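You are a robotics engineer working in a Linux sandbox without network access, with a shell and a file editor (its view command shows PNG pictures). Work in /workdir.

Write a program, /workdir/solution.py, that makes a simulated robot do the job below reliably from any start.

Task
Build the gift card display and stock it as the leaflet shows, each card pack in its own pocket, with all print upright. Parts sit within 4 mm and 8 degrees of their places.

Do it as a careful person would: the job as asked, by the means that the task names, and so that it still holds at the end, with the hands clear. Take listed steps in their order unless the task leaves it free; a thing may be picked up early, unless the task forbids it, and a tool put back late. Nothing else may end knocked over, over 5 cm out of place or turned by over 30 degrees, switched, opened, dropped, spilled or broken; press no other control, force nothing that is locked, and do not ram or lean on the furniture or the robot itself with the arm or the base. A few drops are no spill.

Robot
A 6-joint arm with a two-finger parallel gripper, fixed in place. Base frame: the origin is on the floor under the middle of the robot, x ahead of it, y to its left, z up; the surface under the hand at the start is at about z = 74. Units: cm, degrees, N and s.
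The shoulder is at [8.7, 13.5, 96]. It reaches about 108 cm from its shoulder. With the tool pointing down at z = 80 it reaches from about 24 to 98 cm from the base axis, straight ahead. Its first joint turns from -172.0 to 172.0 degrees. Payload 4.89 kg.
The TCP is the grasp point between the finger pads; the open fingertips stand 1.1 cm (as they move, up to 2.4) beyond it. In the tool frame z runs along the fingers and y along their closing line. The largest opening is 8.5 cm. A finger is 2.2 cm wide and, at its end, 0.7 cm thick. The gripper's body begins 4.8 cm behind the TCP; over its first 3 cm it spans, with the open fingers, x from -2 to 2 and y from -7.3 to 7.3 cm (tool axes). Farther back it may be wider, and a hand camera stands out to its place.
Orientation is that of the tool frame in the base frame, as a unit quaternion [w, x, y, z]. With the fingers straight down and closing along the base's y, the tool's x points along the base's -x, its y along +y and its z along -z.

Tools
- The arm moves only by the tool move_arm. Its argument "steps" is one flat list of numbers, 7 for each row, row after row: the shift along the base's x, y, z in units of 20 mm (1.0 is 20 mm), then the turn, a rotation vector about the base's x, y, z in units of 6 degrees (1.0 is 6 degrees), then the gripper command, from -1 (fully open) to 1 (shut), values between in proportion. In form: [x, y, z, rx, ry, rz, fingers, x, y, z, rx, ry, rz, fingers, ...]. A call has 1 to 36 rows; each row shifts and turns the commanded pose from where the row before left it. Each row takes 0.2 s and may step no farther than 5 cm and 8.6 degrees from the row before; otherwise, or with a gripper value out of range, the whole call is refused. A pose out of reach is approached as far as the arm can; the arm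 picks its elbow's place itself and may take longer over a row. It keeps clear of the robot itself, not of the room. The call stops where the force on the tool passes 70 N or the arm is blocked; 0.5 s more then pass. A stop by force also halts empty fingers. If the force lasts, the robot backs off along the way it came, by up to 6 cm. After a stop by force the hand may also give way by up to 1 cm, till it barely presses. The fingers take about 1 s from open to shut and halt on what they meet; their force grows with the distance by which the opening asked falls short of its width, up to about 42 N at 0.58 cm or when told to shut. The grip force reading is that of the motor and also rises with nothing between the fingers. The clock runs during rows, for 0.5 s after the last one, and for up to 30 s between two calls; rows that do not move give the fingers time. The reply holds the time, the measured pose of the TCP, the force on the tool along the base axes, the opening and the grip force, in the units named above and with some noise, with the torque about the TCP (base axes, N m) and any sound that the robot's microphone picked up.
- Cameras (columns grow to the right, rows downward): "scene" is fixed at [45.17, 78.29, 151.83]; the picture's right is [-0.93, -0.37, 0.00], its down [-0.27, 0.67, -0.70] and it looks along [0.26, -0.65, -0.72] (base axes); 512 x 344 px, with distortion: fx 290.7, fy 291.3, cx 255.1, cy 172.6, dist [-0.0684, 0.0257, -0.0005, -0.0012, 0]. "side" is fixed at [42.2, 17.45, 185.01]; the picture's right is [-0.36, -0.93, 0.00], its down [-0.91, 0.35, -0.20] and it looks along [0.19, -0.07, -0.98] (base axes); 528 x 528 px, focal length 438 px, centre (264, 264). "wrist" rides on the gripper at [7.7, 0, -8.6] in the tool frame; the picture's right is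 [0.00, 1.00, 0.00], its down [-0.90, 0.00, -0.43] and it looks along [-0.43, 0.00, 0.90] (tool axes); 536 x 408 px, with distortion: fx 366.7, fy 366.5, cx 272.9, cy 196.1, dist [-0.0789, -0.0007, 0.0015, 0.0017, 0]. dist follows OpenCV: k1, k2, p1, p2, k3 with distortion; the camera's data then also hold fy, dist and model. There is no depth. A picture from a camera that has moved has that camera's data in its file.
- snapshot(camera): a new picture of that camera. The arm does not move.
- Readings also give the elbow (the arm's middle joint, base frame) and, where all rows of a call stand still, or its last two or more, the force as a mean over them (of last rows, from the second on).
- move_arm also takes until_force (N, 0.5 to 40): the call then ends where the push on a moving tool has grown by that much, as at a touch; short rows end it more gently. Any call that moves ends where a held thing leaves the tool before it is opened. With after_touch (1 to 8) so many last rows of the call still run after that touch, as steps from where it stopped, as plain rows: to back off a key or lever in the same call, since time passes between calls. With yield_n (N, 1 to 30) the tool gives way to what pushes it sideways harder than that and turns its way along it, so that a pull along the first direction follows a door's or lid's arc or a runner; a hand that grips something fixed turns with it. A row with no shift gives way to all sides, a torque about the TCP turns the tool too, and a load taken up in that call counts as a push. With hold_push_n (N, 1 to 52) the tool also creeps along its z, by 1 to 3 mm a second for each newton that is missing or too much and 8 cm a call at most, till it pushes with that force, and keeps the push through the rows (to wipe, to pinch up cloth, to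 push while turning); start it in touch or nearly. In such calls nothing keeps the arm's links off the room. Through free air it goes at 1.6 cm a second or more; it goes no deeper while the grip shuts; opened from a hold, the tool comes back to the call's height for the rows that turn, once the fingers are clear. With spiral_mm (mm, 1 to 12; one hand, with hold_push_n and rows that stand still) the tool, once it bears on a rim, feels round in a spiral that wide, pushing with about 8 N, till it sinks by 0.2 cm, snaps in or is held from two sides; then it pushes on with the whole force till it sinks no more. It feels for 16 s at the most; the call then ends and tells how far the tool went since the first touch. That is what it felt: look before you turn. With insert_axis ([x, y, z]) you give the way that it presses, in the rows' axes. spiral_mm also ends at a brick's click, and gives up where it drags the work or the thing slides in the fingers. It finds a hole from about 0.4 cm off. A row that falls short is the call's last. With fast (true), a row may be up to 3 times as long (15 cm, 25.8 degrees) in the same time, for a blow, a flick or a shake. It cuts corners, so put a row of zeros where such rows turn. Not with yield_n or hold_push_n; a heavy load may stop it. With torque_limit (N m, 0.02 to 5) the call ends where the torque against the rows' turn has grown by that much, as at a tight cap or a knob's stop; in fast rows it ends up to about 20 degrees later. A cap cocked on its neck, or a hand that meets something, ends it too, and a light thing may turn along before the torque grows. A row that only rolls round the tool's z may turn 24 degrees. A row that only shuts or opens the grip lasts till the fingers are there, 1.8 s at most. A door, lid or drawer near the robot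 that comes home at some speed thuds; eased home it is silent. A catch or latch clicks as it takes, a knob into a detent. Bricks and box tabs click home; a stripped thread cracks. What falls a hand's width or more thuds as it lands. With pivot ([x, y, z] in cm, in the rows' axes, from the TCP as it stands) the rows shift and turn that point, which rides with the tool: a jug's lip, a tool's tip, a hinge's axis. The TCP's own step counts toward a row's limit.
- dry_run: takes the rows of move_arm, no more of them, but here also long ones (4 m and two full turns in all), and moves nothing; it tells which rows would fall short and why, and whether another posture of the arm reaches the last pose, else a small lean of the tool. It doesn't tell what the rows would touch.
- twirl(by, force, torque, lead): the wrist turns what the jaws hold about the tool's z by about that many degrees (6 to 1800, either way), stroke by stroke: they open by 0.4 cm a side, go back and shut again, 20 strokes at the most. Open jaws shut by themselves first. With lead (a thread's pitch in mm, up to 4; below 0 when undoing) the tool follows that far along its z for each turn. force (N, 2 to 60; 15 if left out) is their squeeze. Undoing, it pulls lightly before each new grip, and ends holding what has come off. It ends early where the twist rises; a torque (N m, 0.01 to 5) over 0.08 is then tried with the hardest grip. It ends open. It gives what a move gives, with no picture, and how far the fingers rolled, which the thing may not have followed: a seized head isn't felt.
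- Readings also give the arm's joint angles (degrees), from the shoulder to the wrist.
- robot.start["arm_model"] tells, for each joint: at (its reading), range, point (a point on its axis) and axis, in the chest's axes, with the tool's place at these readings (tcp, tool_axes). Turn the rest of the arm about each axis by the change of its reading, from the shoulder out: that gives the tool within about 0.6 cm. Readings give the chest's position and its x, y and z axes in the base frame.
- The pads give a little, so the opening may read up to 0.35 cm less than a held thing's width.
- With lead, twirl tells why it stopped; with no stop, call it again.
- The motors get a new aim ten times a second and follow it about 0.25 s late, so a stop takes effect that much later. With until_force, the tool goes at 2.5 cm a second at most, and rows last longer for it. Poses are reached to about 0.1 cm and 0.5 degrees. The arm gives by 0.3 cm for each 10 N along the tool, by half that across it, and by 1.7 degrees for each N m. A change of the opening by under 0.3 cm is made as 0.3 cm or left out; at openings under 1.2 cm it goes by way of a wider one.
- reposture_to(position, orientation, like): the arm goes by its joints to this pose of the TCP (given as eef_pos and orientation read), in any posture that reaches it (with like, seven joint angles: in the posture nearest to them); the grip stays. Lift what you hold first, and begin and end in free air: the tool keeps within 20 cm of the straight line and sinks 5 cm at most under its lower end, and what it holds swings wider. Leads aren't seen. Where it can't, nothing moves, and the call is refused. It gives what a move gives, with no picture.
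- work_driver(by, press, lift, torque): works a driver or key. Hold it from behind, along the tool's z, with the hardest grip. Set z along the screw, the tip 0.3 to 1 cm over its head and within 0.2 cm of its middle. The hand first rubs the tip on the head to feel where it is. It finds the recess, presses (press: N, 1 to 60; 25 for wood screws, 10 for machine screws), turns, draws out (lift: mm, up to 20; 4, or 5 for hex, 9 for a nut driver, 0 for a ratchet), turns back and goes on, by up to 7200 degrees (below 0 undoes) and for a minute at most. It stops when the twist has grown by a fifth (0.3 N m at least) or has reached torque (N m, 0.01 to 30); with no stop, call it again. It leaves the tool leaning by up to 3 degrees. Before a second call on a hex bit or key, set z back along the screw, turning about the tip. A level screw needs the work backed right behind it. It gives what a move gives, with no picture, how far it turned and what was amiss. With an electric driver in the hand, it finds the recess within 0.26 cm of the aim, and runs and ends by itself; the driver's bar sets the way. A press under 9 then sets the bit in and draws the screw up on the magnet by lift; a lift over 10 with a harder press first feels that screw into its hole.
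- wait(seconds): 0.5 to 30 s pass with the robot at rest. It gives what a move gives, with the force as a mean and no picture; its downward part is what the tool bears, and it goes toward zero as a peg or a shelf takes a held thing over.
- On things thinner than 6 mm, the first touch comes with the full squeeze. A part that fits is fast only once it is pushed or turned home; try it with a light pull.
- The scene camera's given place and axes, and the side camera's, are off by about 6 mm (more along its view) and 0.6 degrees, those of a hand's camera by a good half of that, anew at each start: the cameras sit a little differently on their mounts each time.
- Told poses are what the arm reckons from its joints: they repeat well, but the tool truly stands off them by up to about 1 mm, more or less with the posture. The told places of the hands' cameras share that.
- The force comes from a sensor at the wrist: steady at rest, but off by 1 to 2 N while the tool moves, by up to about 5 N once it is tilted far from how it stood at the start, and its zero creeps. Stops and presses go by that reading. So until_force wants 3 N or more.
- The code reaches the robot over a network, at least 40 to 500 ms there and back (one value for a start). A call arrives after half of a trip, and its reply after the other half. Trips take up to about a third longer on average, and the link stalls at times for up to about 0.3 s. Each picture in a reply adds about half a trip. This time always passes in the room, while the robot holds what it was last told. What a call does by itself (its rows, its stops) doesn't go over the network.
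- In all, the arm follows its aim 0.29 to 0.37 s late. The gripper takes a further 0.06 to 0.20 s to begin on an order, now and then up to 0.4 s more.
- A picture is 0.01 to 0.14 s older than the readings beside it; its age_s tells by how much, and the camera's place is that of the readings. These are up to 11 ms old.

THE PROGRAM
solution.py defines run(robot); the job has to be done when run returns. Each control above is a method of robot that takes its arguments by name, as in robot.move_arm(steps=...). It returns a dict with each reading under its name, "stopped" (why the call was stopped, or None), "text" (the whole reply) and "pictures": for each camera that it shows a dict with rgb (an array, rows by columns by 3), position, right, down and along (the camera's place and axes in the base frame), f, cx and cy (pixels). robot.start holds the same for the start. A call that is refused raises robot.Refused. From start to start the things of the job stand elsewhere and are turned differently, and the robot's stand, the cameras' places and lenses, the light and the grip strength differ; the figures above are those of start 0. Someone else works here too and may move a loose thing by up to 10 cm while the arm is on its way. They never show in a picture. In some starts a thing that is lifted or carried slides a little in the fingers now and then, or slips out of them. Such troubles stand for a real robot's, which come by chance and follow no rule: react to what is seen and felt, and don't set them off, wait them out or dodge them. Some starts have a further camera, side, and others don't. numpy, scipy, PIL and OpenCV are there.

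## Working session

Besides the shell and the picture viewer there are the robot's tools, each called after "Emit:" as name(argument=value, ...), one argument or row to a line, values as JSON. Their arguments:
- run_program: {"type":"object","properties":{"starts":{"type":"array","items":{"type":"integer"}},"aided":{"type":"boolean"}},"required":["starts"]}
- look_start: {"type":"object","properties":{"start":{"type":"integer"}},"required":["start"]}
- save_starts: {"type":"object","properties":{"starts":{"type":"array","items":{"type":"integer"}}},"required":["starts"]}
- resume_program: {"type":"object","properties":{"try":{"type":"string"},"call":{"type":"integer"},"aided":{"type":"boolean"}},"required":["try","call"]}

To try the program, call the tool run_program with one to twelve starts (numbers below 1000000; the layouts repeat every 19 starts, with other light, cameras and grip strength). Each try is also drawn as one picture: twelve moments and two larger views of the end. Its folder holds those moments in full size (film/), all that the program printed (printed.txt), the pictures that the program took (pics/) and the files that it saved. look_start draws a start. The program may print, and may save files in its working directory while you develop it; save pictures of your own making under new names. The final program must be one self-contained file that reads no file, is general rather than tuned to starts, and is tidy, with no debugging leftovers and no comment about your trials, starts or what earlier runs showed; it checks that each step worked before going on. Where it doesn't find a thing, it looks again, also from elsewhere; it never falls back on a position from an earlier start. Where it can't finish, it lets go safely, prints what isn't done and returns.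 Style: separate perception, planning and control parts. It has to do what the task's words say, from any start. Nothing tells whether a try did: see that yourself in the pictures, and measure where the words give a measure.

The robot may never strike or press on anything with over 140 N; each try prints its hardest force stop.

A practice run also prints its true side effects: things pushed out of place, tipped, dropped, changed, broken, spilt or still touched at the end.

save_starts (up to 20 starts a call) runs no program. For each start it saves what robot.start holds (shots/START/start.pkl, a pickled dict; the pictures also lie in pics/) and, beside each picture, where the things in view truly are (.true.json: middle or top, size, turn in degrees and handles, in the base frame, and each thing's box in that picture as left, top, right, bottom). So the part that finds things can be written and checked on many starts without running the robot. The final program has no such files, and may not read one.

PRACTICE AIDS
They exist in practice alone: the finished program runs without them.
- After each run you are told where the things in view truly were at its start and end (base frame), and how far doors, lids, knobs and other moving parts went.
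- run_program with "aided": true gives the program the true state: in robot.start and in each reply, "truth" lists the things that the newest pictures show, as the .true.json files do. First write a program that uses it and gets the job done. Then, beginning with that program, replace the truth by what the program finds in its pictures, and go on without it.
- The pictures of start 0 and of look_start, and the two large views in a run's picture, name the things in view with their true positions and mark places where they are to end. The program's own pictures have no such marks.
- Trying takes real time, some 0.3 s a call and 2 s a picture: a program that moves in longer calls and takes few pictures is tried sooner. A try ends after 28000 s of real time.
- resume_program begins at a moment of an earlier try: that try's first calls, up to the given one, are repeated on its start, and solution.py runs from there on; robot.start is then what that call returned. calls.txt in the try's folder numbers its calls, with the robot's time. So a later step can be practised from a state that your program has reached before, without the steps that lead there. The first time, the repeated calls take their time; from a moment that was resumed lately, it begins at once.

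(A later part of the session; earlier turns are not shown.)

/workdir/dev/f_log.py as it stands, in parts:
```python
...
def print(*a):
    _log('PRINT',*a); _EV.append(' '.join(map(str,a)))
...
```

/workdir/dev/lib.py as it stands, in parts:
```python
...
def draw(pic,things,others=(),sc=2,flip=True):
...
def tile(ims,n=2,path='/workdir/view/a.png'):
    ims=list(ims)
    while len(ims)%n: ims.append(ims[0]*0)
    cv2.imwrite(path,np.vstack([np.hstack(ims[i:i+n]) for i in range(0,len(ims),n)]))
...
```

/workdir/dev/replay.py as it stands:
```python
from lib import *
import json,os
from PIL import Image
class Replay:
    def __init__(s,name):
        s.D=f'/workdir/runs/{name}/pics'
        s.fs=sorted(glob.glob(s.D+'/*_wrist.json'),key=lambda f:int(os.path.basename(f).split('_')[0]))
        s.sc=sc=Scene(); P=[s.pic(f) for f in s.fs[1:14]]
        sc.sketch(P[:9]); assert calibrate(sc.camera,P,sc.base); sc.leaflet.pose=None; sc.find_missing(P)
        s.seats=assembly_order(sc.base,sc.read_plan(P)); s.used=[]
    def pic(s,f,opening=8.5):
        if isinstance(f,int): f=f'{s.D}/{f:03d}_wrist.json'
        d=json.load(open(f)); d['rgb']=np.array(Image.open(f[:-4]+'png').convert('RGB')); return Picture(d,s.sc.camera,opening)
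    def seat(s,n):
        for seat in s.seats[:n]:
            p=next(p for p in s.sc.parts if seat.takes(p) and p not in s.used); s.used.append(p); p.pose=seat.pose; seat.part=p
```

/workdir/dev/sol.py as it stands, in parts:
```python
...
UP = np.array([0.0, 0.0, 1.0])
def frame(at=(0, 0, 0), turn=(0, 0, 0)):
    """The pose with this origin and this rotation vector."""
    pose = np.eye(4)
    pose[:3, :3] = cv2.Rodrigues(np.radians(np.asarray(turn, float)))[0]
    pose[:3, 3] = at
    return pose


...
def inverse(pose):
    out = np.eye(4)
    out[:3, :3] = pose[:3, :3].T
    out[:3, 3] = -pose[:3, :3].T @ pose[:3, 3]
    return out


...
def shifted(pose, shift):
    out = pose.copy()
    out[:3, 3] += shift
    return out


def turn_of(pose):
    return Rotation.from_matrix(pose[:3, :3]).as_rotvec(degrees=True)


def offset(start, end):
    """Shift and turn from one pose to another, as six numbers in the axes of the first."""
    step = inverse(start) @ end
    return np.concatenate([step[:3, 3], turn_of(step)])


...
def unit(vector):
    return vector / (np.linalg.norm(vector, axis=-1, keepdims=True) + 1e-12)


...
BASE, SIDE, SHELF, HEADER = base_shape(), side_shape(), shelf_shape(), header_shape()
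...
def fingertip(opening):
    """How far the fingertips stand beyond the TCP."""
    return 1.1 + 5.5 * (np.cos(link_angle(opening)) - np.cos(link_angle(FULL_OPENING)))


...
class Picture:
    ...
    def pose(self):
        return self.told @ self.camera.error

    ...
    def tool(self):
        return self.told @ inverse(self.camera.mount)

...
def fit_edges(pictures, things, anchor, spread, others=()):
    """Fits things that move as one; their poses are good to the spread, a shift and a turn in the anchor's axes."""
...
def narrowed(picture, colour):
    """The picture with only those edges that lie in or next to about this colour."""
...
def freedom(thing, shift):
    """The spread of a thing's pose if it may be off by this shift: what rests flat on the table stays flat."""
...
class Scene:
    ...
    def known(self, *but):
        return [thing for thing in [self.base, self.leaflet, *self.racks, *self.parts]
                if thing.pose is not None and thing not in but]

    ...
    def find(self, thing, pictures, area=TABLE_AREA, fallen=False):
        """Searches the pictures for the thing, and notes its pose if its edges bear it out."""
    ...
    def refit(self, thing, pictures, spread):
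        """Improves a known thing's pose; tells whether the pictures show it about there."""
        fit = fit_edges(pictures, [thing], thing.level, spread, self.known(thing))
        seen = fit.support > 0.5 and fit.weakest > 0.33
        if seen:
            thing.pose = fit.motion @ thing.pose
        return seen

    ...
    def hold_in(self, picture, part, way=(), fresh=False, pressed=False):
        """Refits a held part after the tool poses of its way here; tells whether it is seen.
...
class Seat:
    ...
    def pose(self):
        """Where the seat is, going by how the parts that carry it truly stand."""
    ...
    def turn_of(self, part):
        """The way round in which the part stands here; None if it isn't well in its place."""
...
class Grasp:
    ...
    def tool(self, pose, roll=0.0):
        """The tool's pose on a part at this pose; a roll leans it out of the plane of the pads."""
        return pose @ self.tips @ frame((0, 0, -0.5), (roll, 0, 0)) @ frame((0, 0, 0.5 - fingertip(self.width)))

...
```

```bash
cd /workdir/dev && cat src/40_edges.py; ls /workdir/runs/032_start173; grep -n "" /workdir/runs/032_start173/calls.txt | sed -n 222,262p | cut -c1-200
```

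```text
# ======================================================================================
# Perception: pictures, and fitting shapes to their edges
# ======================================================================================

@dataclass(eq=False)
class Thing:
    name: str
    shape: Shape
    colour: str
    pose: np.ndarray = None
    last_seen: np.ndarray = None

    def forget(self):
        if self.pose is not None:
            self.pose, self.last_seen = None, self.pose

    @property
    def middle(self):
        return carried(self.pose, self.shape.middle)

    @property
    def level(self):
        """An upright frame in the thing's middle, turned as its length lies, or its height if it is on end."""
        return frame(self.middle, heading_of(self.pose[:3, 0 if abs(self.pose[2, 0]) < 0.9 else 2]) * UP)

    @property
    def heights(self):
        """How high over the table its lowest and its highest point are."""
        levels = carried(self.pose, self.shape.skin)[:, 2] - TABLE_HEIGHT
        return levels.min(), levels.max()

    @property
    def flat(self):
        """Whether it rests on the table with one of its faces."""
        return np.abs(self.pose[2, :3]).max() > 0.9995 and self.heights[0] < 0.25

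    @property
    def racked(self):
        return self.shape in RACKS and self.pose[2, 2] > 0.99 and abs(self.pose[2, 3] - TABLE_HEIGHT - RACK_FLOOR) < 0.4


class WristCamera:
    """The camera's told place on the tool, and how it truly sits as against that."""

    def __init__(self):
        self.mount, self.sightings = CAMERA_MOUNT, 0
        self.error, self.calibrated = np.eye(4), False

    def note_mount(self, mount):
        self.sightings += 1
        self.mount = nudged(self.mount, offset(self.mount, mount) / self.sightings)


class Picture:
    def __init__(self, data, camera, opening):
        self.camera, self.opening = camera, round(float(opening), 1)
        self.rgb = np.asarray(data['rgb'], np.uint8)
        self.height, self.width = self.rgb.shape[:2]
        axes = np.array([data['right'], data['down'], data['along']], float).T
        self.told = frame(data['position'], Rotation.from_matrix(axes).as_rotvec(degrees=True))
        self.focal = np.array([data['f'], data.get('fy', data['f'])])
        self.centre = np.array([data['cx'], data['cy']])
        self.distortion = data.get('dist', np.zeros(5))
        smooth = cv2.GaussianBlur(self.rgb.astype(np.float32), (0, 0), 0.6)
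        self.slopes = [cv2.Scharr(smooth, cv2.CV_32F, *order).astype(np.int16) for order in ((1, 0), (0, 1))]
        self.grain = float(np.median(np.linalg.norm(self.slopes[0], axis=2))) + 10
        self.cache = {}

    @property
    def pose(self):
        return self.told @ self.camera.error

    @property
    def tool(self):
        return self.told @ inverse(self.camera.mount)

    def project(self, points):
        """Pixels of points in the base frame; those out of the lens's field land far outside."""
        local = carried(inverse(self.pose), points)
        x, y = (local[..., i] / np.maximum(local[..., 2], 1e-3) for i in (0, 1))
        square = np.minimum(x * x + y * y, 1.6)
        k1, k2, p1, p2, k3 = self.distortion
        gain = 1 + square * (k1 + square * (k2 + square * k3))
        near = square < 1.6
        column = x * gain + near * (2 * p1 * x * y + p2 * (square + 2 * x * x))
        row = y * gain + near * (p1 * (square + 2 * y * y) + 2 * p2 * x * y)
        return np.clip(np.stack([column, row], -1) * self.focal + self.centre, -9999, 9999)

    def rays(self, pixels):
        """The points that lie 1 cm deep along the pixels' lines of sight."""
        lens = np.array([[self.focal[0], 0, self.centre[0]], [0, self.focal[1], self.centre[1]], [0, 0, 1]])
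        flat = cv2.undistortPoints(pixels[:, None].astype(float), lens, np.array(self.distortion, float))[:, 0]
        return carried(self.pose, np.column_stack([flat, np.ones(len(flat))]))

    def free(self):
        """1 where the hand doesn't cover the picture."""
        key = ('free', self.camera.calibrated)
        if key not in self.cache:
            mask = np.ones((self.height, self.width), np.uint8)
            spheres = hand_spheres(self.opening)
            centres = carried(self.tool, spheres[:, :3])
            depths = carried(inverse(self.pose), centres)[:, 2]
            slack = 0.17 if self.camera.calibrated else 0.5
            for pixel, depth, sphere in zip(self.project(centres), depths, spheres):
                if sphere[3] < 1 and depth > 4:
                    radius = self.focal[0] * (1.15 * sphere[3] + slack) / depth
                    cv2.circle(mask, tuple(int(v) for v in pixel), int(radius), 0, -1)
            self.cache[key] = mask
        return self.cache[key]

    def shows(self, pixels, border=4):
        inside = (pixels > border).all(-1) & (pixels < (self.width - border, self.height - border)).all(-1)
        return inside & (sampled(self.free(), pixels) > 0)


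def sampled(image, pixels):
    """The image's values at an array of pixels, 0 outside."""
    pixels = np.asarray(pixels, np.float32)
    rows = pixels.reshape(len(pixels), int(np.prod(pixels.shape[1:-1])), 2)
    if not len(rows):
        return np.zeros(pixels.shape[:-1] + image.shape[2:], np.float32)
    values = cv2.remap(image, rows, None, cv2.INTER_LINEAR)
    return values.reshape(pixels.shape[:-1] + image.shape[2:]).astype(np.float32)


def entries(eye, points, thing):
    """At what share of the way from the eye to each point the thing is met; inf if it is missed."""
    back = inverse(thing.pose)
    origin = carried(back, eye)
    rays = carried(back, points) - origin
    rays[np.abs(rays) < 1e-9] = 1e-9

    def met(low, high, ways):
        first, second = (low + 0.03 - origin) / ways, (high - 0.03 - origin) / ways
        entry, leave = np.minimum(first, second).max(1), np.maximum(first, second).min(1)
        return np.where((entry < leave) & (leave > 0), entry, np.inf)

    shares = met(thing.shape.low, thing.shape.high, rays)
    near = np.isfinite(shares)
    if near.any() and len(thing.shape.boxes) > 1:
        shares[near] = np.min([met(low, high, rays[near]) for low, high in thing.shape.boxes], axis=0)
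    return shares


def hidden(eye, points, things):
    """Which of the points one of the things hides from the eye."""
    covered = np.zeros(len(points), bool)
    for thing in things:
        covered |= entries(eye, points, thing) < 1
    return covered


class EdgeSight:
    """The edge points of a thing that one picture should show, and the contrast across each."""

    STEP = 0.5

    def __init__(self, picture, thing, others, reach, anchor):
        shape, pose = thing.shape, thing.pose
        points = carried(pose, shape.points)
        pixels = picture.project(points)
        tangents = picture.project(points + 0.02 * shape.directions @ pose[:3, :3].T) - pixels
        local = carried(inverse(picture.pose), points)
        scale = picture.focal[0] / np.maximum(local[:, 2], 1e-3)
        keep = picture.shows(pixels) & (np.linalg.norm(tangents, axis=1) > 0.02 * 0.15 * scale)
        keep[keep] = ~hidden(picture.pose[:3, 3], points[keep], [thing, *others])
        points, local, pixels, tangents = points[keep], local[keep], pixels[keep], unit(tangents[keep])
        normals = tangents @ np.array([[0, 1], [-1, 0]])
        pull = np.stack([((picture.project(points + 0.01 * axis) - pixels) * normals).sum(1) / 0.01
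                         for axis in np.eye(3)], 1)
        in_anchor, in_camera = pull @ anchor[:3, :3], pull @ picture.pose[:3, :3]
        self.by_pose = np.hstack([in_anchor, np.radians(np.cross(carried(inverse(anchor), points), in_anchor))])
        self.by_camera = -np.hstack([in_camera, np.radians(np.cross(local, in_camera))])
        self.pixels, self.normals, self.numbers = pixels, normals, shape.edge_numbers[keep]
        self.outer = self._outer(picture, thing, pull, points)
        self.weights = self._weights(tangents)
        self.across = np.arange(-reach, reach + self.STEP / 2, self.STEP)
        self.contrast = self._contrast(picture, tangents)

    @staticmethod
    def _outer(picture, thing, pull, points):
        """Which points lie on the outline, with the background on one side."""
        eye = picture.pose[:3, 3]
        aside = pull / (pull * pull).sum(1, keepdims=True)
        met = [hidden(eye, eye + 3 * (points + 1.5 * side * aside - eye), [thing]) for side in (-1, 1)]
        return met[0] != met[1]

    def _weights(self, tangents):
        """Points of one edge count as a few; inner edges that crowd another count little."""
        gaps = self.pixels[None] - self.pixels[:, None]
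        beside = np.abs((gaps * self.normals[:, None]).sum(2)) < 3
        along = np.abs((gaps * tangents[:, None]).sum(2)) < 14
        rival = (np.abs(tangents @ tangents.T) > 0.95) & (self.numbers[None] != self.numbers[:, None])
        crowded = (beside & along & rival).any(1) & ~self.outer
        counts = np.bincount(self.numbers, minlength=1)[self.numbers]
        return np.where(crowded, 0.03, 1.0) * np.minimum(1, 2.5 / np.sqrt(counts))

    def _contrast(self, picture, tangents):
        spots = self.pixels[:, None] + self.across[None, :, None] * self.normals[:, None]
        slope_x, slope_y = (sum(sampled(slope, spots + tap * tangents[:, None]) for tap in (-2, -1, 0, 1, 2)) / 5
                            for slope in picture.slopes)
        normal, tangent = (((slope_x * way[:, None, :1] + slope_y * way[:, None, 1:]) ** 2).sum(2)
                           for way in (self.normals, tangents))
        return np.sqrt(np.maximum(normal - tangent, 0)) * picture.shows(spots) / picture.grain

    def nearest_edges(self, reach):
        """For each point, the pixels to the picture's best edge nearby, and that edge's contrast."""
        before, at, after = self.contrast[:, :-2], self.contrast[:, 1:-1], self.contrast[:, 2:]
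        places = self.across[1:-1]
        merit = np.where((at > before) & (at >= after), np.sqrt(at), 0) * np.exp(-(places / reach) ** 2)
        rows, best = np.arange(len(at)), merit.argmax(1)
        before, at, after = before[rows, best], at[rows, best], after[rows, best]
        fraction = 0.5 * (before - after) / np.minimum(before - 2 * at + after, -1e-6)
        return places[best] + self.STEP * np.clip(fraction, -1, 1), np.where(merit[rows, best] > 0, at, 0)


@dataclass
class Fit:
    """How things must move to match the pictures, and the share of their edges that then agrees.

    The weakest share is that of the edges which pin the things down along one level axis.
    """
    motion: np.ndarray
    support: float = 0.0
    weakest: float = 0.0
    expected: float = 0.0

    @property
    def merit(self):
        return self.support + 0.5 * self.weakest


def search_edges(sights, spread):
    """The step within the spread that lays the most points on edges."""
    contrast = np.vstack([sight.contrast for sight in sights]).astype(np.float32)
    weights = np.concatenate([sight.weights for sight in sights])
    used = np.flatnonzero(weights > 0.1)
    used = used[::max(1, len(used) // 300)]
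    if len(used) < 6:
        return np.zeros(6)
    strength = contrast[used] / (contrast[used] + 4)
    moves = (np.vstack([sight.by_pose for sight in sights])[used] / EdgeSight.STEP).astype(np.float32)
    weights, width = weights[used] / weights[used].sum(), strength.shape[1]
    random = np.random.default_rng(0)
    trials = random.uniform(-1, 1, (3000, 6)) * random.uniform(0.3, 1, (3000, 1)) * spread
    trials[0] = 0
    for blur, kept, scatter in ((2.0, 30, 0.12), (1.2, 12, 0.05), (0.7, 5, 0.02), (0.4, 1, 0)):
        soft = cv2.GaussianBlur(cv2.dilate(strength, np.ones((1, 2 * round(blur) + 1))), (0, 1), 2 * blur)
        columns = np.clip(np.rint(trials.astype(np.float32) @ moves.T).astype(int) + width // 2, 0, width - 1)
        scores = soft[np.arange(len(used)), columns] @ weights - 0.015 * ((trials / spread) ** 2).sum(1)
        best = trials[np.argsort(-scores)[:kept]]
        around = np.repeat(best, 1200 // kept, 0)
        trials = np.vstack([best, around + scatter * spread * random.normal(size=around.shape)])
    return best[0]


def edge_equations(sights, reach):
    """Pixel misses of all edge points, how far each is to be trusted and how well it agrees, and their weights."""
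    misses, contrast = (np.concatenate(parts) for parts in zip(*(s.nearest_edges(reach) for s in sights)))
    weights = np.concatenate([sight.weights for sight in sights])
    trust = weights * contrast ** 2 / (contrast ** 2 + 16) / (1 + (2.5 * misses / reach) ** 2) ** 2 / 0.5 ** 2
    agreement = np.exp(-(misses / 1.2) ** 4) * contrast ** 4 / (contrast ** 4 + 2.5 ** 4)
    return misses, trust, agreement, weights


def fit_edges(pictures, things, anchor, spread, others=()):
    """Fits things that move as one; their poses are good to the spread, a shift and a turn in the anchor's axes."""
    spread, total = np.asarray(spread, float), np.zeros(6)

    def sights(reach):
        moved = nudged(anchor, total)
        trials = [replace(thing, pose=moved @ inverse(anchor) @ thing.pose) for thing in things]
        return [EdgeSight(picture, trial, [*others, *(other for other in trials if other is not trial)], reach, moved)
                for picture in pictures for trial in trials]

    glimpses = sights(1)
    counts = np.reshape([len(sight.pixels) for sight in glimpses], (len(pictures), -1)).sum(1)
    pictures = [picture for picture, count in zip(pictures, counts) if count > 5]
    if not pictures:
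        return Fit(np.eye(4))
    moves = np.vstack([sight.by_pose for sight in glimpses]) * spread
    reach = int(np.clip(np.percentile(np.linalg.norm(moves, axis=1), 90), 3, 70)) + 3
    for share in (1, 0.3) if reach > 16 else (1,):
        total += search_edges(sights(int(share * reach)), share * spread)
    for reach in (3.0, 2.0, 1.5, 1.5):
        current = sights(4)
        misses, trust, agreement, weights = edge_equations(current, reach)
        slopes = np.vstack([sight.by_pose for sight in current])
        knowledge = slopes.T @ (slopes * trust[:, None]) + np.diag(4 / spread ** 2)
        total += np.linalg.solve(knowledge, slopes.T @ (trust * misses) - 4 * total / spread ** 2)
    pinning = weights[:, None] * unit(slopes[:, :3])[:, :2] ** 2
    support, weakest = weights @ agreement / (weights.sum() + 2), (agreement @ pinning + 0.7) / (pinning.sum(0) + 1)
    return Fit(nudged(anchor, total) @ inverse(anchor), support, weakest.min(), weights.sum())


def calibrate(camera, pictures, base):
    """Finds how the camera sits and where the base stands from views all round it."""
    choices, loosely = [], (1.5, 1.5, 1.2, 1, 1, 4)
    for pose in (base.pose, base.pose @ HALF_TURN):
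        fits = [fit_edges([picture], [replace(base, pose=pose)], pose, loosely) for picture in pictures]
        views = [(picture, fit.motion @ pose) for picture, fit in zip(pictures, fits) if fit.support > 0.45]
        choices.append((sum(fit.support * fit.expected for fit in fits), pose, views))
    _, base.pose, views = max(choices, key=lambda choice: choice[0])
    if len(views) < 4:
        return False
    spread, total = np.array([0.5] * 6 + [1.0, 1.0, 0.3, 0.03, 0.03, 3.0]), np.zeros(12)
    for reach in (None, 3.0, 2.0, 1.5, 1.5):
        if reach is None:
            sights = [EdgeSight(picture, replace(base, pose=pose), [], 1, pose) for picture, pose in views]
            steps = [offset(base.pose, pose) for _, pose in views]
            misses = np.concatenate([sight.by_pose @ step for sight, step in zip(sights, steps)])
            trust = np.concatenate([sight.weights for sight in sights])
        else:
            sights = [EdgeSight(picture, base, [], 4, base.pose) for picture, _ in views]
            misses, trust, agreement, weights = edge_equations(sights, reach)
        slopes = np.vstack([np.hstack([sight.by_camera, sight.by_pose]) for sight in sights])
        knowledge = slopes.T @ (slopes * trust[:, None]) + np.diag(1 / spread ** 2)
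        step = np.linalg.solve(knowledge, slopes.T @ (trust * misses) - total / spread ** 2)
        total += step
        camera.error, base.pose = nudged(camera.error, step[:6]), nudged(base.pose, step[6:])
    camera.calibrated = np.average(agreement, weights=weights) > 0.5
    return camera.calibrated


calls.txt
film
film.png
pics
printed.txt
solution.py
222:222 508.7 s move_arm
223:223 508.8 s snapshot
224:224 513.1 s move_arm
225:225 513.1 s snapshot
226:226 516.6 s move_arm
227:227 516.7 s snapshot
228:228 520.1 s move_arm
229:229 520.2 s snapshot
230:230 532.4 s move_arm
231:231 532.5 s snapshot
232:232 535.8 s move_arm
233:233 535.9 s snapshot
234:234 538.9 s move_arm
235:235 539.0 s snapshot
236:236 542.5 s move_arm
237:237 542.6 s snapshot
238:238 545.2 s move_arm
239:239 545.3 s snapshot
240:240 549.0 s move_arm
241:241 549.1 s snapshot
242:242 553.7 s move_arm
243:243 553.8 s snapshot
244:244 556.8 s move_arm
245:245 556.9 s snapshot
246:246 562.0 s move_arm
247:247 562.1 s snapshot
248:248 578.6 s move_arm
249:249 578.7 s snapshot
250:250 582.2 s move_arm
251:251 582.2 s snapshot
252:252 585.7 s move_arm
253:253 585.8 s snapshot
254:254 589.4 s move_arm
255:255 589.5 s snapshot
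256:256 593.2 s move_arm
257:257 593.2 s snapshot
258:258 596.7 s move_arm
259:259 596.8 s snapshot
260:260 600.6 s move_arm
261:261 600.7 s snapshot
262:262 603.8 s move_arm
```

```bash
cd /workdir/dev && cat > t45.py <<'E'
from replay import *
import time
R=Replay('032_start173'); R.seat(4); sc=R.sc; seat=R.seats[4]
sh=next(p for p in sc.parts if p.shape is SHELF and p not in R.used); sh.pose=None
P=[R.pic(n) for n in (221,224,226)]
sc.find(sh,P,[(26,86),(10,70)],True); sc.refit(sh,[R.pic(228)],freedom(sh,0.8)); sc.refit(sh,[R.pic(231,4.6)],freedom(sh,0.5))
p=R.pic(235,2.6); sh.pose=shifted(sh.pose,1.3*UP); b=sh.pose; print(sc.hold_in(p,sh,fresh=True),offset(b,sh.pose))
hold=inverse(p.tool)@sh.pose; print(hold); ims=[draw(p,[sh],sc=1)]
for n in (237,239,241,244,247):
    p=R.pic(n,2.6); sh.pose=p.tool@hold; print(n,p.tool[:3,2],p.tool[:3,3]); ims.append(draw(p,[sh],sc=1))
tile(ims,3)
E
OMP_NUM_THREADS=1 python t45.py; ls /workdir/runs/032_start173/pics | sed -n '/^22[0-9]\|^23\|^24/p' | grep png | tr '\n' ' '
```

```text
True [-0.021 -0.012 -0.018 -0.026  0.036 -0.01 ]
[[-0.866  0.003 -0.501  0.608]
 [-0.001  1.     0.008  0.016]
 [ 0.501  0.007 -0.866  3.442]
 [ 0.     0.     0.     1.   ]]
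221_wrist.png 224_wrist.png 226_wrist.png 228_wrist.png 231_wrist.png 235_wrist.png 239_wrist.png 241_wrist.png 244_wrist.png Traceback (most recent call last):
  File "/workdir/dev/t45.py", line 10, in <module>
    p=R.pic(n,2.6); sh.pose=p.tool@hold; print(n,p.tool[:3,2],p.tool[:3,3]); ims.append(draw(p,[sh],sc=1))
  File "/workdir/dev/replay.py", line 13, in pic
    d=json.load(open(f)); d['rgb']=np.array(Image.open(f[:-4]+'png').convert('RGB')); return Picture(d,s.sc.camera,opening)
                ~~~~^^^
FileNotFoundError: [Errno 2] No such file or directory: '/workdir/runs/032_start173/pics/237_wrist.json'
```

View /workdir/view/a.png

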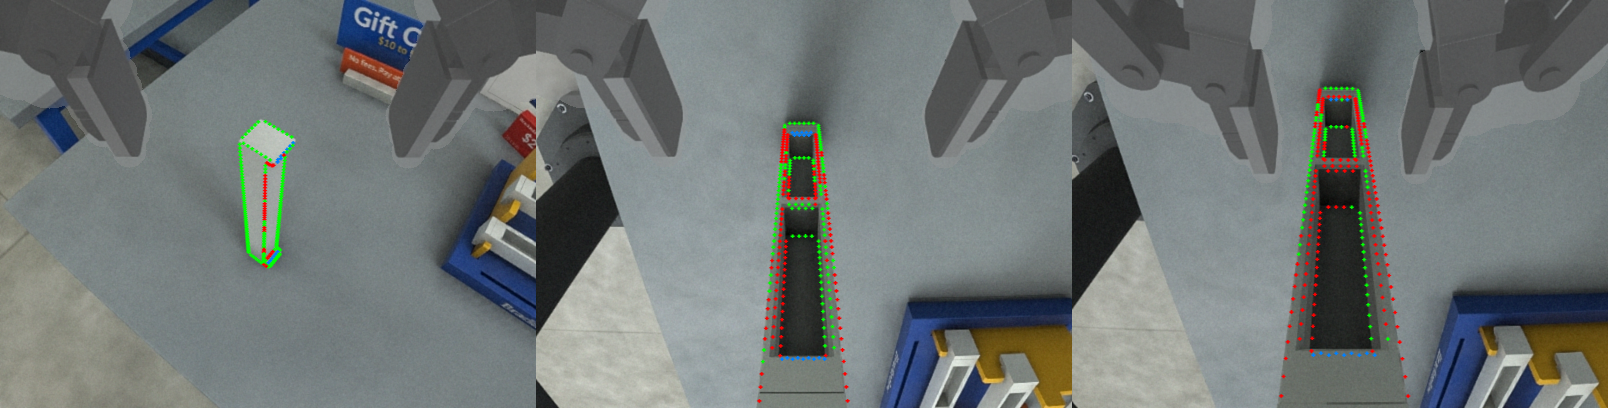

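```bash
cd /workdir/dev && sed -i 's/(237,239,241,244,247)/(239,241,244)/; s/tile(ims,3)/tile(ims,2)/; s/sc=1)/sc=1)/' t45.py && OMP_NUM_THREADS=1 python t45.py
```

```text
True [-0.021 -0.012 -0.018 -0.026  0.036 -0.01 ]
[[-0.866  0.003 -0.501  0.608]
 [-0.001  1.     0.008  0.016]
 [ 0.501  0.007 -0.866  3.442]
 [ 0.     0.     0.     1.   ]]
239 [-0.001 -0.497 -0.868] [82.393  8.22  95.521]
241 [-0.001 -0.497 -0.868] [82.406  8.23  93.5  ]
244 [-0.003 -0.513 -0.858] [82.314  8.283 86.896]
```

View /workdir/view/a.png

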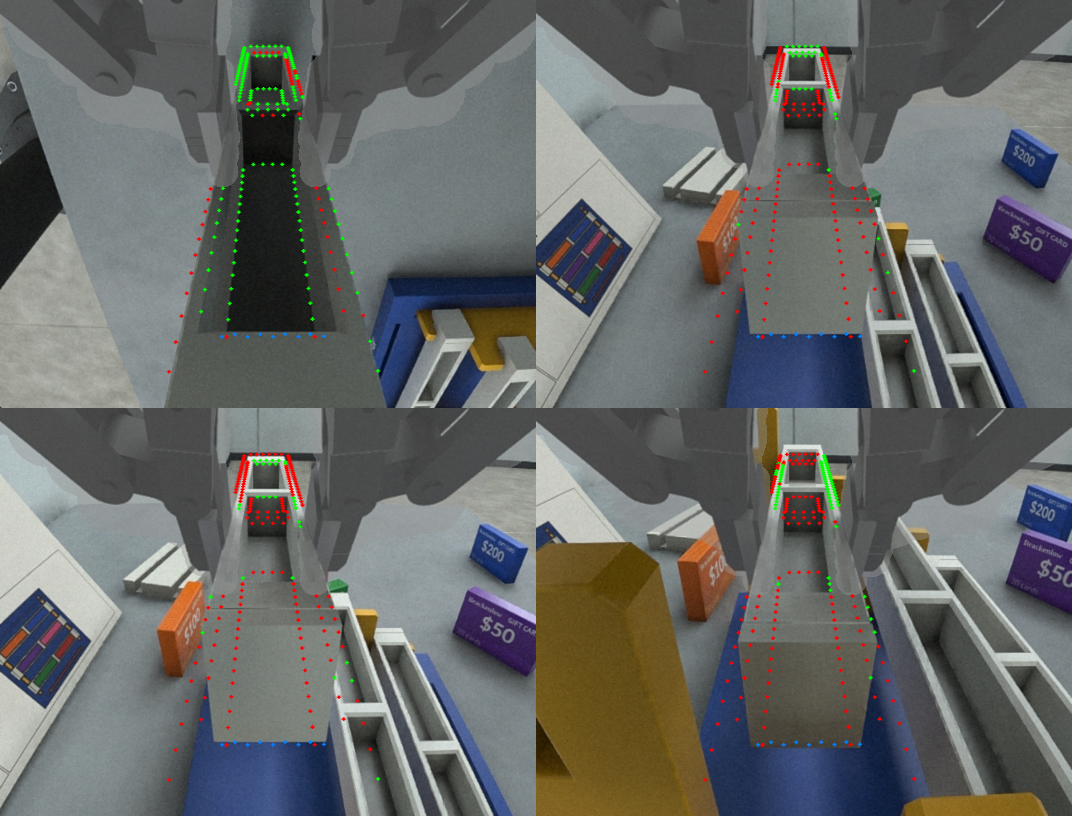

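```bash
cd /workdir/dev && cat > t46.py <<'E'
from replay import *
import time
R=Replay('032_start173'); R.seat(4); sc=R.sc; seat=R.seats[4]
sh=next(p for p in sc.parts if p.shape is SHELF and p not in R.used); sh.pose=None
hold=np.array([[-0.866,0.003,-0.501,0.608],[-0.001,1.,0.008,0.016],[0.501,0.007,-0.866,3.442],[0,0,0,1]]); hold=frame(hold[:3,3],turn_of(hold))
ims=[]
for n in (239,241):
    p=R.pic(n,2.6); pn=narrowed(p,'white'); b=p.tool@hold; res=[]
    pads=p.tool@frame((0,0,fingertip(2.6)-0.8)); ahead=unit(np.cross(pads[:3,1],UP)); pads[:3,0],pads[:3,2]=ahead,np.cross(ahead,pads[:3,1])
    print(pads)
    for dx in np.arange(-6,6.1,0.5):
      for dz in (-1,-0.5,0,0.5):
        t=replace(sh,pose=pads@frame((dx,0,dz))@inverse(pads)@b)
        f=fit_edges([pn],[t],pads,(0.3,0.02,0.3,0.08,2,0.08),sc.known(sh))
        res.append((round(f.merit,2),round(f.support,2),round(f.expected),dx,dz,offset(pads,f.motion@t.pose@inverse(b)@pads),f.motion@t.pose))
    res.sort(key=lambda r:-r[0])
    for r in res[:6]: print(n,r[:6])
    sh.pose=res[0][6]; ims.append(draw(p,[sh],sc=2))
tile(ims,2)
E
OMP_NUM_THREADS=1 python t46.py
```

```text
[[-0.001  1.     0.    82.391]
 [-1.    -0.001 -0.     7.424]
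 [ 0.    -0.     1.    94.13 ]
 [ 0.     0.     0.     1.   ]]
239 (np.float64(1.2), np.float64(0.8), 118, np.float64(4.0), 0, array([ 4.168, -0.015, -0.312,  0.005,  2.917, -0.014]))
239 (np.float64(1.2), np.float64(0.81), 118, np.float64(4.5), 0, array([ 4.173, -0.016, -0.316,  0.005,  2.908, -0.018]))
239 (np.float64(0.94), np.float64(0.64), 126, np.float64(4.5), -0.5, array([ 4.311, -0.008, -0.354,  0.001,  1.943, -0.04 ]))
239 (np.float64(0.78), np.float64(0.62), 119, np.float64(5.0), 0, array([ 5.008, -0.015, -0.364,  0.   ,  2.488, -0.017]))
239 (np.float64(0.67), np.float64(0.51), 124, np.float64(5.0), -0.5, array([ 4.677, -0.012, -0.448, -0.001,  1.849, -0.023]))
239 (np.float64(0.67), np.float64(0.58), 112, np.float64(6.0), 0, array([ 5.825, -0.017, -0.426,  0.002,  2.858, -0.022]))
[[-0.001  1.     0.    82.405]
 [-1.    -0.001 -0.     7.434]
 [ 0.    -0.     1.    92.109]
 [ 0.     0.     0.     1.   ]]
241 (np.float64(1.2), np.float64(0.8), 118, np.float64(4.0), 0, array([ 4.171, -0.014, -0.311,  0.005,  2.911, -0.02 ]))
241 (np.float64(1.2), np.float64(0.8), 118, np.float64(4.5), 0, array([ 4.174, -0.014, -0.315,  0.003,  2.905, -0.024]))
241 (np.float64(1.12), np.float64(0.76), 118, np.float64(4.5), -0.5, array([ 4.19 , -0.014, -0.323,  0.001,  2.814, -0.027]))
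241 (np.float64(0.77), np.float64(0.6), 120, np.float64(5.0), 0, array([ 5.103, -0.011, -0.372, -0.001,  2.226, -0.003]))
241 (np.float64(0.73), np.float64(0.57), 122, np.float64(5.5), 0, array([ 5.242, -0.018, -0.424,  0.001,  2.048, -0.016]))
241 (np.float64(0.63), np.float64(0.55), 115, np.float64(6.0), 0, array([ 5.907, -0.019, -0.442,  0.001,  2.544, -0.019]))
```

View /workdir/view/a.png

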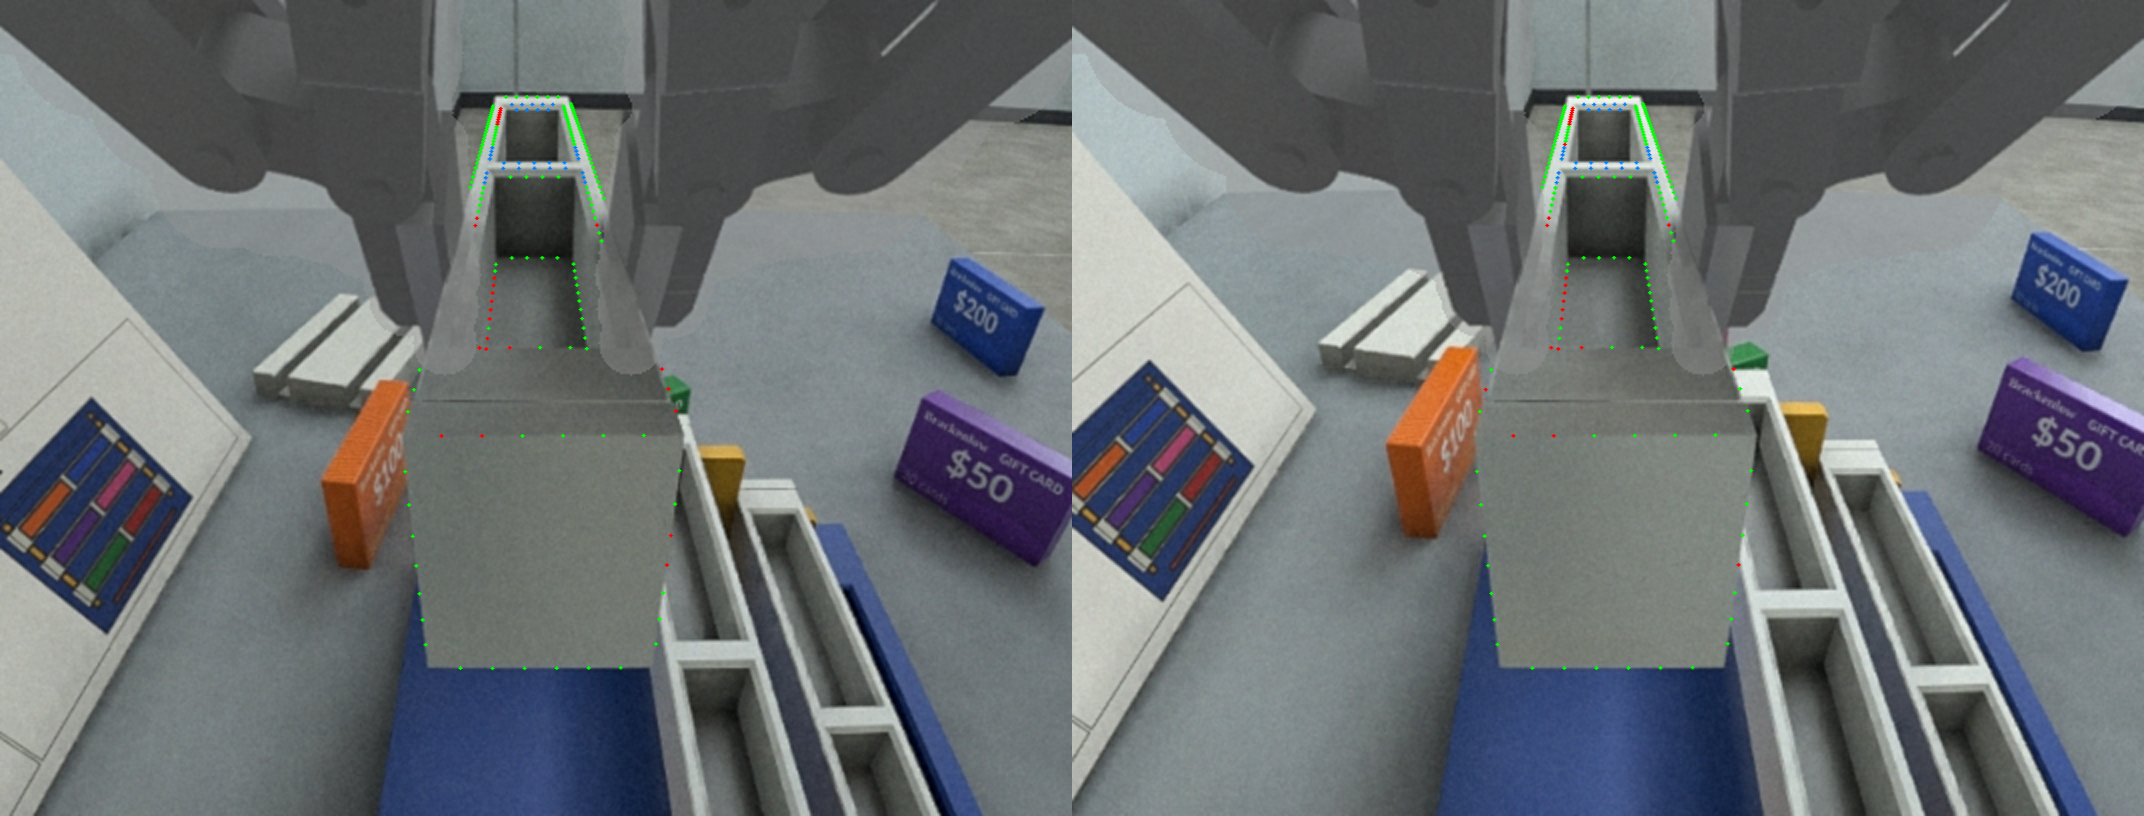

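```bash
cd /workdir/dev && cat evhold.py mkhold.py f_log.py; ls -la hold.pkl; ls /workdir/runs | awk -F_ '{print $1}' | uniq -c | tr '\n' ' '; nproc
```

```text
from rl import *
import time,importlib,multiprocessing as mp
D=pickle.load(open('hold.pkl','rb'))
var=sys.argv[1]; only=sys.argv[2:] 
fn=Scene.hold_in if var=='src' else getattr(importlib.import_module('hv'),var)
def chain(i):
    run,name,steps=D[i]; sc=Scene(); part=thing(name,steps[0]['was']); hold=None; out=[]
    for k,s in enumerate(steps):
        p=s['pic']; smooth=cv2.GaussianBlur(p.rgb.astype(np.float32),(0,0),0.6)
        p.slopes=[cv2.Scharr(smooth,cv2.CV_32F,*o).astype(np.int16) for o in((1,0),(0,1))]
        oth=things(s['others']); sc.known=lambda *a:oth
        if hold is not None: part.pose=p.tool@hold
        t0=time.process_time()
        kw=dict(fresh=k==0,pressed=s['pressed']) if var in('src','old') and 'eased' not in fn.__code__.co_varnames else dict(fresh=k==0,pressed=s['pressed'],eased=s['after'])
        seen=fn(sc,p,part,**kw); hold=inverse(p.tool)@part.pose; p.slopes=None; p.cache={}
        tilt=np.degrees(np.arcsin(part.pose[2,0]))
        e=None
        if s['truth'] is not None and abs(part.pose[2,2])>0.9:
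            ext=np.ptp(carried(part.pose,grid(*zip(part.shape.low,part.shape.high)))[:,2])-part.shape.size[2]
            d=(s['truth'][0]-part.middle)@part.pose[:3,:3]; e=(d[0],d[2],np.degrees(ext/part.shape.size[0])-s['truth'][1])
        out.append((run,name,s['n'],'F' if k==0 else 'P' if s['pressed'] else 'A' if s['after'] else '-',seen,e,tilt,time.process_time()-t0))
    return out
idx=[i for i in range(len(D)) if not only or any(o in D[i][0]+D[i][1] for o in only)]
with mp.Pool(2) as P: res=P.map(chain,idx,1)
pickle.dump(res,open(f'evh_{var}.pkl','wb'))
import collections; st=collections.defaultdict(list)
for ch in res:
    bad=[r for r in ch if r[5] and (abs(r[5][0])>0.3 or abs(r[5][1])>0.45 or abs(r[5][2])>1.6)]
    for r in ch:
        if r[5]: st[r[1].split()[-1]].append(r[5])
    if bad: print(ch[0][0],ch[0][1][-6:],' '.join(f"{r[2]}{r[3]}({r[5][0]:.1f},{r[5][1]:.1f},{r[5][2]:.0f})" for r in bad[:5]),len(bad))
    if '019' in ch[0][0]: print(ch[0][0],[f'{r[2]}{r[3]} {r[6]:.1f}' for r in ch])
for k,v in st.items(): print(k,len(v),'rms',np.sqrt(np.mean(np.square(v),0)))
print('time',np.mean([r[7] for ch in res for r in ch]),'unseen',sum(not r[4] for ch in res for r in ch))
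from hs import *
out=[]
rng=np.random.default_rng(0)
for pat in '011 012 013 014 015 016 017 018 019_start109 020'.split():
    for d in sorted(glob.glob(f'/workdir/runs/{pat}*')):
        if not os.path.exists(d+'/rec.pkl'): continue
        try: R=Run(os.path.basename(d))
        except Exception: continue
        for ch in chains(R):
            if len(ch)<2 or ch[0][0][7] is None: continue
            tr=[truth(R,f) if f[3] is not None else None for f,_,_ in ch]
            cs=[carried(inverse(tool(R.reading(f[0]))),t[0]) for (f,_,_),t in zip(ch,tr) if t is not None]
            moved=len(cs)>1 and np.ptp(cs,axis=0)[[0,2]].max()>0.2
            name=ch[0][0][2]; pr=any(p for _,p,_ in ch)
            if '012_start40' in d and 'pink' in name: continue
            tilted=angle_between(tool(R.reading(ch[0][0][0]))[:3,2],-UP)>20
            if not(moved or tilted or (name in('strip','header') and ('020' not in d or rng.random()<0.5)) or (name=='side' and rng.random()<0.3) or rng.random()<0.06): continue
            if '019' in d and name!='strip': continue
            steps=[]
            for (f,p,a),t in zip(ch,tr):
                try: pic=R.pic(f[0])
                except AssertionError: break
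                steps.append(dict(n=f[0],pic=pic,pressed=p,after=a,truth=t,others=f[4],was=f[7],F=R.reading(f[0])['ft_force'],T=R.reading(f[0])['ft_torque']))
                pic.slopes=None
            if steps: out.append((os.path.basename(d),name,steps))
pickle.dump(out,open('hold.pkl','wb')); print(len(out),sum(len(c[2]) for c in out))
import pickle,time,traceback,builtins
_L=[]; _T0=time.time(); _CALLS=[]; _LOGF=open('log.txt','w'); _EV=[]
np.set_printoptions(precision=2,suppress=True,linewidth=200)
_PK=open('rec.pkl','wb')
def _dump(x): pickle.dump(x,_PK); _PK.flush()
def _log(*a): builtins.print(*a,file=_LOGF,flush=True)
def print(*a):
    _log('PRINT',*a); _EV.append(' '.join(map(str,a)))
class _Rec:
    def __init__(s,r): s.r=r; s.start=r.start; s.Refused=r.Refused; s.n=0; s.truth=None; s.np=0
    def __getattr__(s,name):
        def call(**k):
            out=getattr(s.r,name)(**k); s.n+=1; _dump(('call',name,k,{a:b for a,b in out.items() if a!='pictures'}))
            if out.get('truth'): s.truth=out['truth']
            if name=='snapshot': s.np+=1; _log(f'  #{s.n} snap {s.np-1}')
            else: _log(f"  #{s.n} {name} {len(k.get('steps',[]))//7}r {k.get('until_force','')} t={out['time']} p={out['eef_pos']} F={out['ft_force']} T={out['ft_torque']} w={out['width']} g={out['gripper_force']}",out['stopped'] or '',*[l for l in out['text'].split('\n') if 'sound' in l or 'heard' in l])
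            return out
        return call
def _wrap(cls,name,after):
    f=getattr(cls,name)
    def g(self,*a,**k):
        t=time.process_time()
        try: r=f(self,*a,**k)
        except Trouble as e: _log(f'{name} TROUBLE {e}'); raise
        m=after(self,r,*a,**k)
        if m: _log(f'{name}: {m} ({time.process_time()-t:.1f}s)')
        return r
    setattr(cls,name,g)
_fe=fit_edges; _FITS=[]; _LAST=[]
def fit_edges(pictures,things,anchor,spread,others=()):
    f=_fe(pictures,things,anchor,spread,others); _LAST.append(f); return f
def _best():
    f=max(_LAST,key=lambda f:f.merit,default=None); n=len(_LAST); _LAST.clear()
    return f'sup {f.support:.2f} weak {f.weakest:.2f} of {f.expected:.0f} n{n}' if f else ''
def _clear(cls,name):
    f=getattr(cls,name)
    def g(self,*a,**k):
        _LAST.clear(); self._was={t:t.pose for t in self.known()}; return f(self,*a,**k)
    setattr(cls,name,g)
def _note(s,kind,t):
    _dump(('fit',_REC.n,kind,t.name,None if t.pose is None else t.pose.copy(),[(o.name,o.pose.copy()) for o in s.known(t)],s.camera.error,s.camera.mount,s._was.get(t)))
    if t.pose is None: return 'NONE'
    return offset(s._was[t],t.pose) if t in s._was else f'at {t.middle} up {t.pose[2,:3]}'
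for _n in('refit','hold_in','register','find','find_at'): _clear(Scene,_n)
_wrap(Scene,'refit',lambda s,r,t,*a:f'{t.name} {r} {_note(s,"refit",t)} {_best()}')
_wrap(Scene,'hold_in',lambda s,r,p,t,*a,**k:f'{t.name} {r} {_note(s,"hold",t)} {_best()}')
_wrap(Scene,'register',lambda s,r,*a,**k:f'{r} {_note(s,"register",s.base)} {_best()}')
_wrap(Scene,'find',lambda s,r,t,*a:f'{t.name} {_note(s,"find",t)} {_best()}')
_wrap(Scene,'face_print',lambda s,r,t,*a,**k:f'{t.name} up {t.pose[2,:3]}' if _REC.n>30 and t.pose is not None and t.shape in PRINTED and t.pose[2,2]<0.9 else None)
_wrap(Scene,'find_at',lambda s,r,t,p,place:f'== {t.name} {_note(s,"at",t) is None or ""} {None if t.pose is None else offset(place,t.pose)} {_best()}')
_wrap(Planner,'plan',lambda s,r,*a:(f'{r.part.name} -> {r.seat.name if hasattr(r,"seat") else "DRAG "+str(r.shift)} tilt {angle_between(r.pick.grasp.tool(r.part.pose)[:3,2],-UP):.0f} tips {offset(POINTING_DOWN,r.pick.grasp.tips)} roll {r.pick.roll} open {r.pick.opening:.1f} back {r.pick.back} lift {r.pick.lift:.1f}' if r else 'NONE'))
_wrap(Router,'route',lambda s,r,*a:'NONE' if r is None else None)
_wrap(Job,'plan_drop',lambda s,r,*a:f'hover {r.hover:.1f} rel {r.release:.1f} open {r.opening:.1f} back {r.back}')
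_wrap(Job,'take',lambda s,r,*a:f'hold {offset(POINTING_DOWN,s.hand.hold)}')
_wrap(Job,'put',lambda s,r,*a:'ok')
_wrap(Job,'measure',lambda s,r,seat,**k:f'part-seat {offset(seat.pose,s.hand.part.pose if s.hand.part.pose[:3,0]@seat.pose[:3,0]>0 else s.hand.part.pose@HALF_TURN)}')
_run=run
def run(robot):
    global _REC
    _REC=_Rec(robot); _dump(('start',{a:b for a,b in robot.start.items() if a!='pictures'}))
    try: _run(_REC)
    except Exception: _log(traceback.format_exc()); _EV.append(traceback.format_exc()[-300:])
    finally:
        builtins.print(len(_EV)-1,'troubles;',_EV[-1][:300])
-rw-r--r-- 1 agent agent 594333967 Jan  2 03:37 hold.pkl
      1 002       1 003       1 004       4 005      12 006       2 007       4 008      12 009      12 010      10 011       4 012       1 013       1 014       1 015      10 016       1 017       6 018      10 019      10 020      10 021       1 022       1 023       1 024      10 025      10 026      10 027      10 028       2 030      10 031      10 032 2
```

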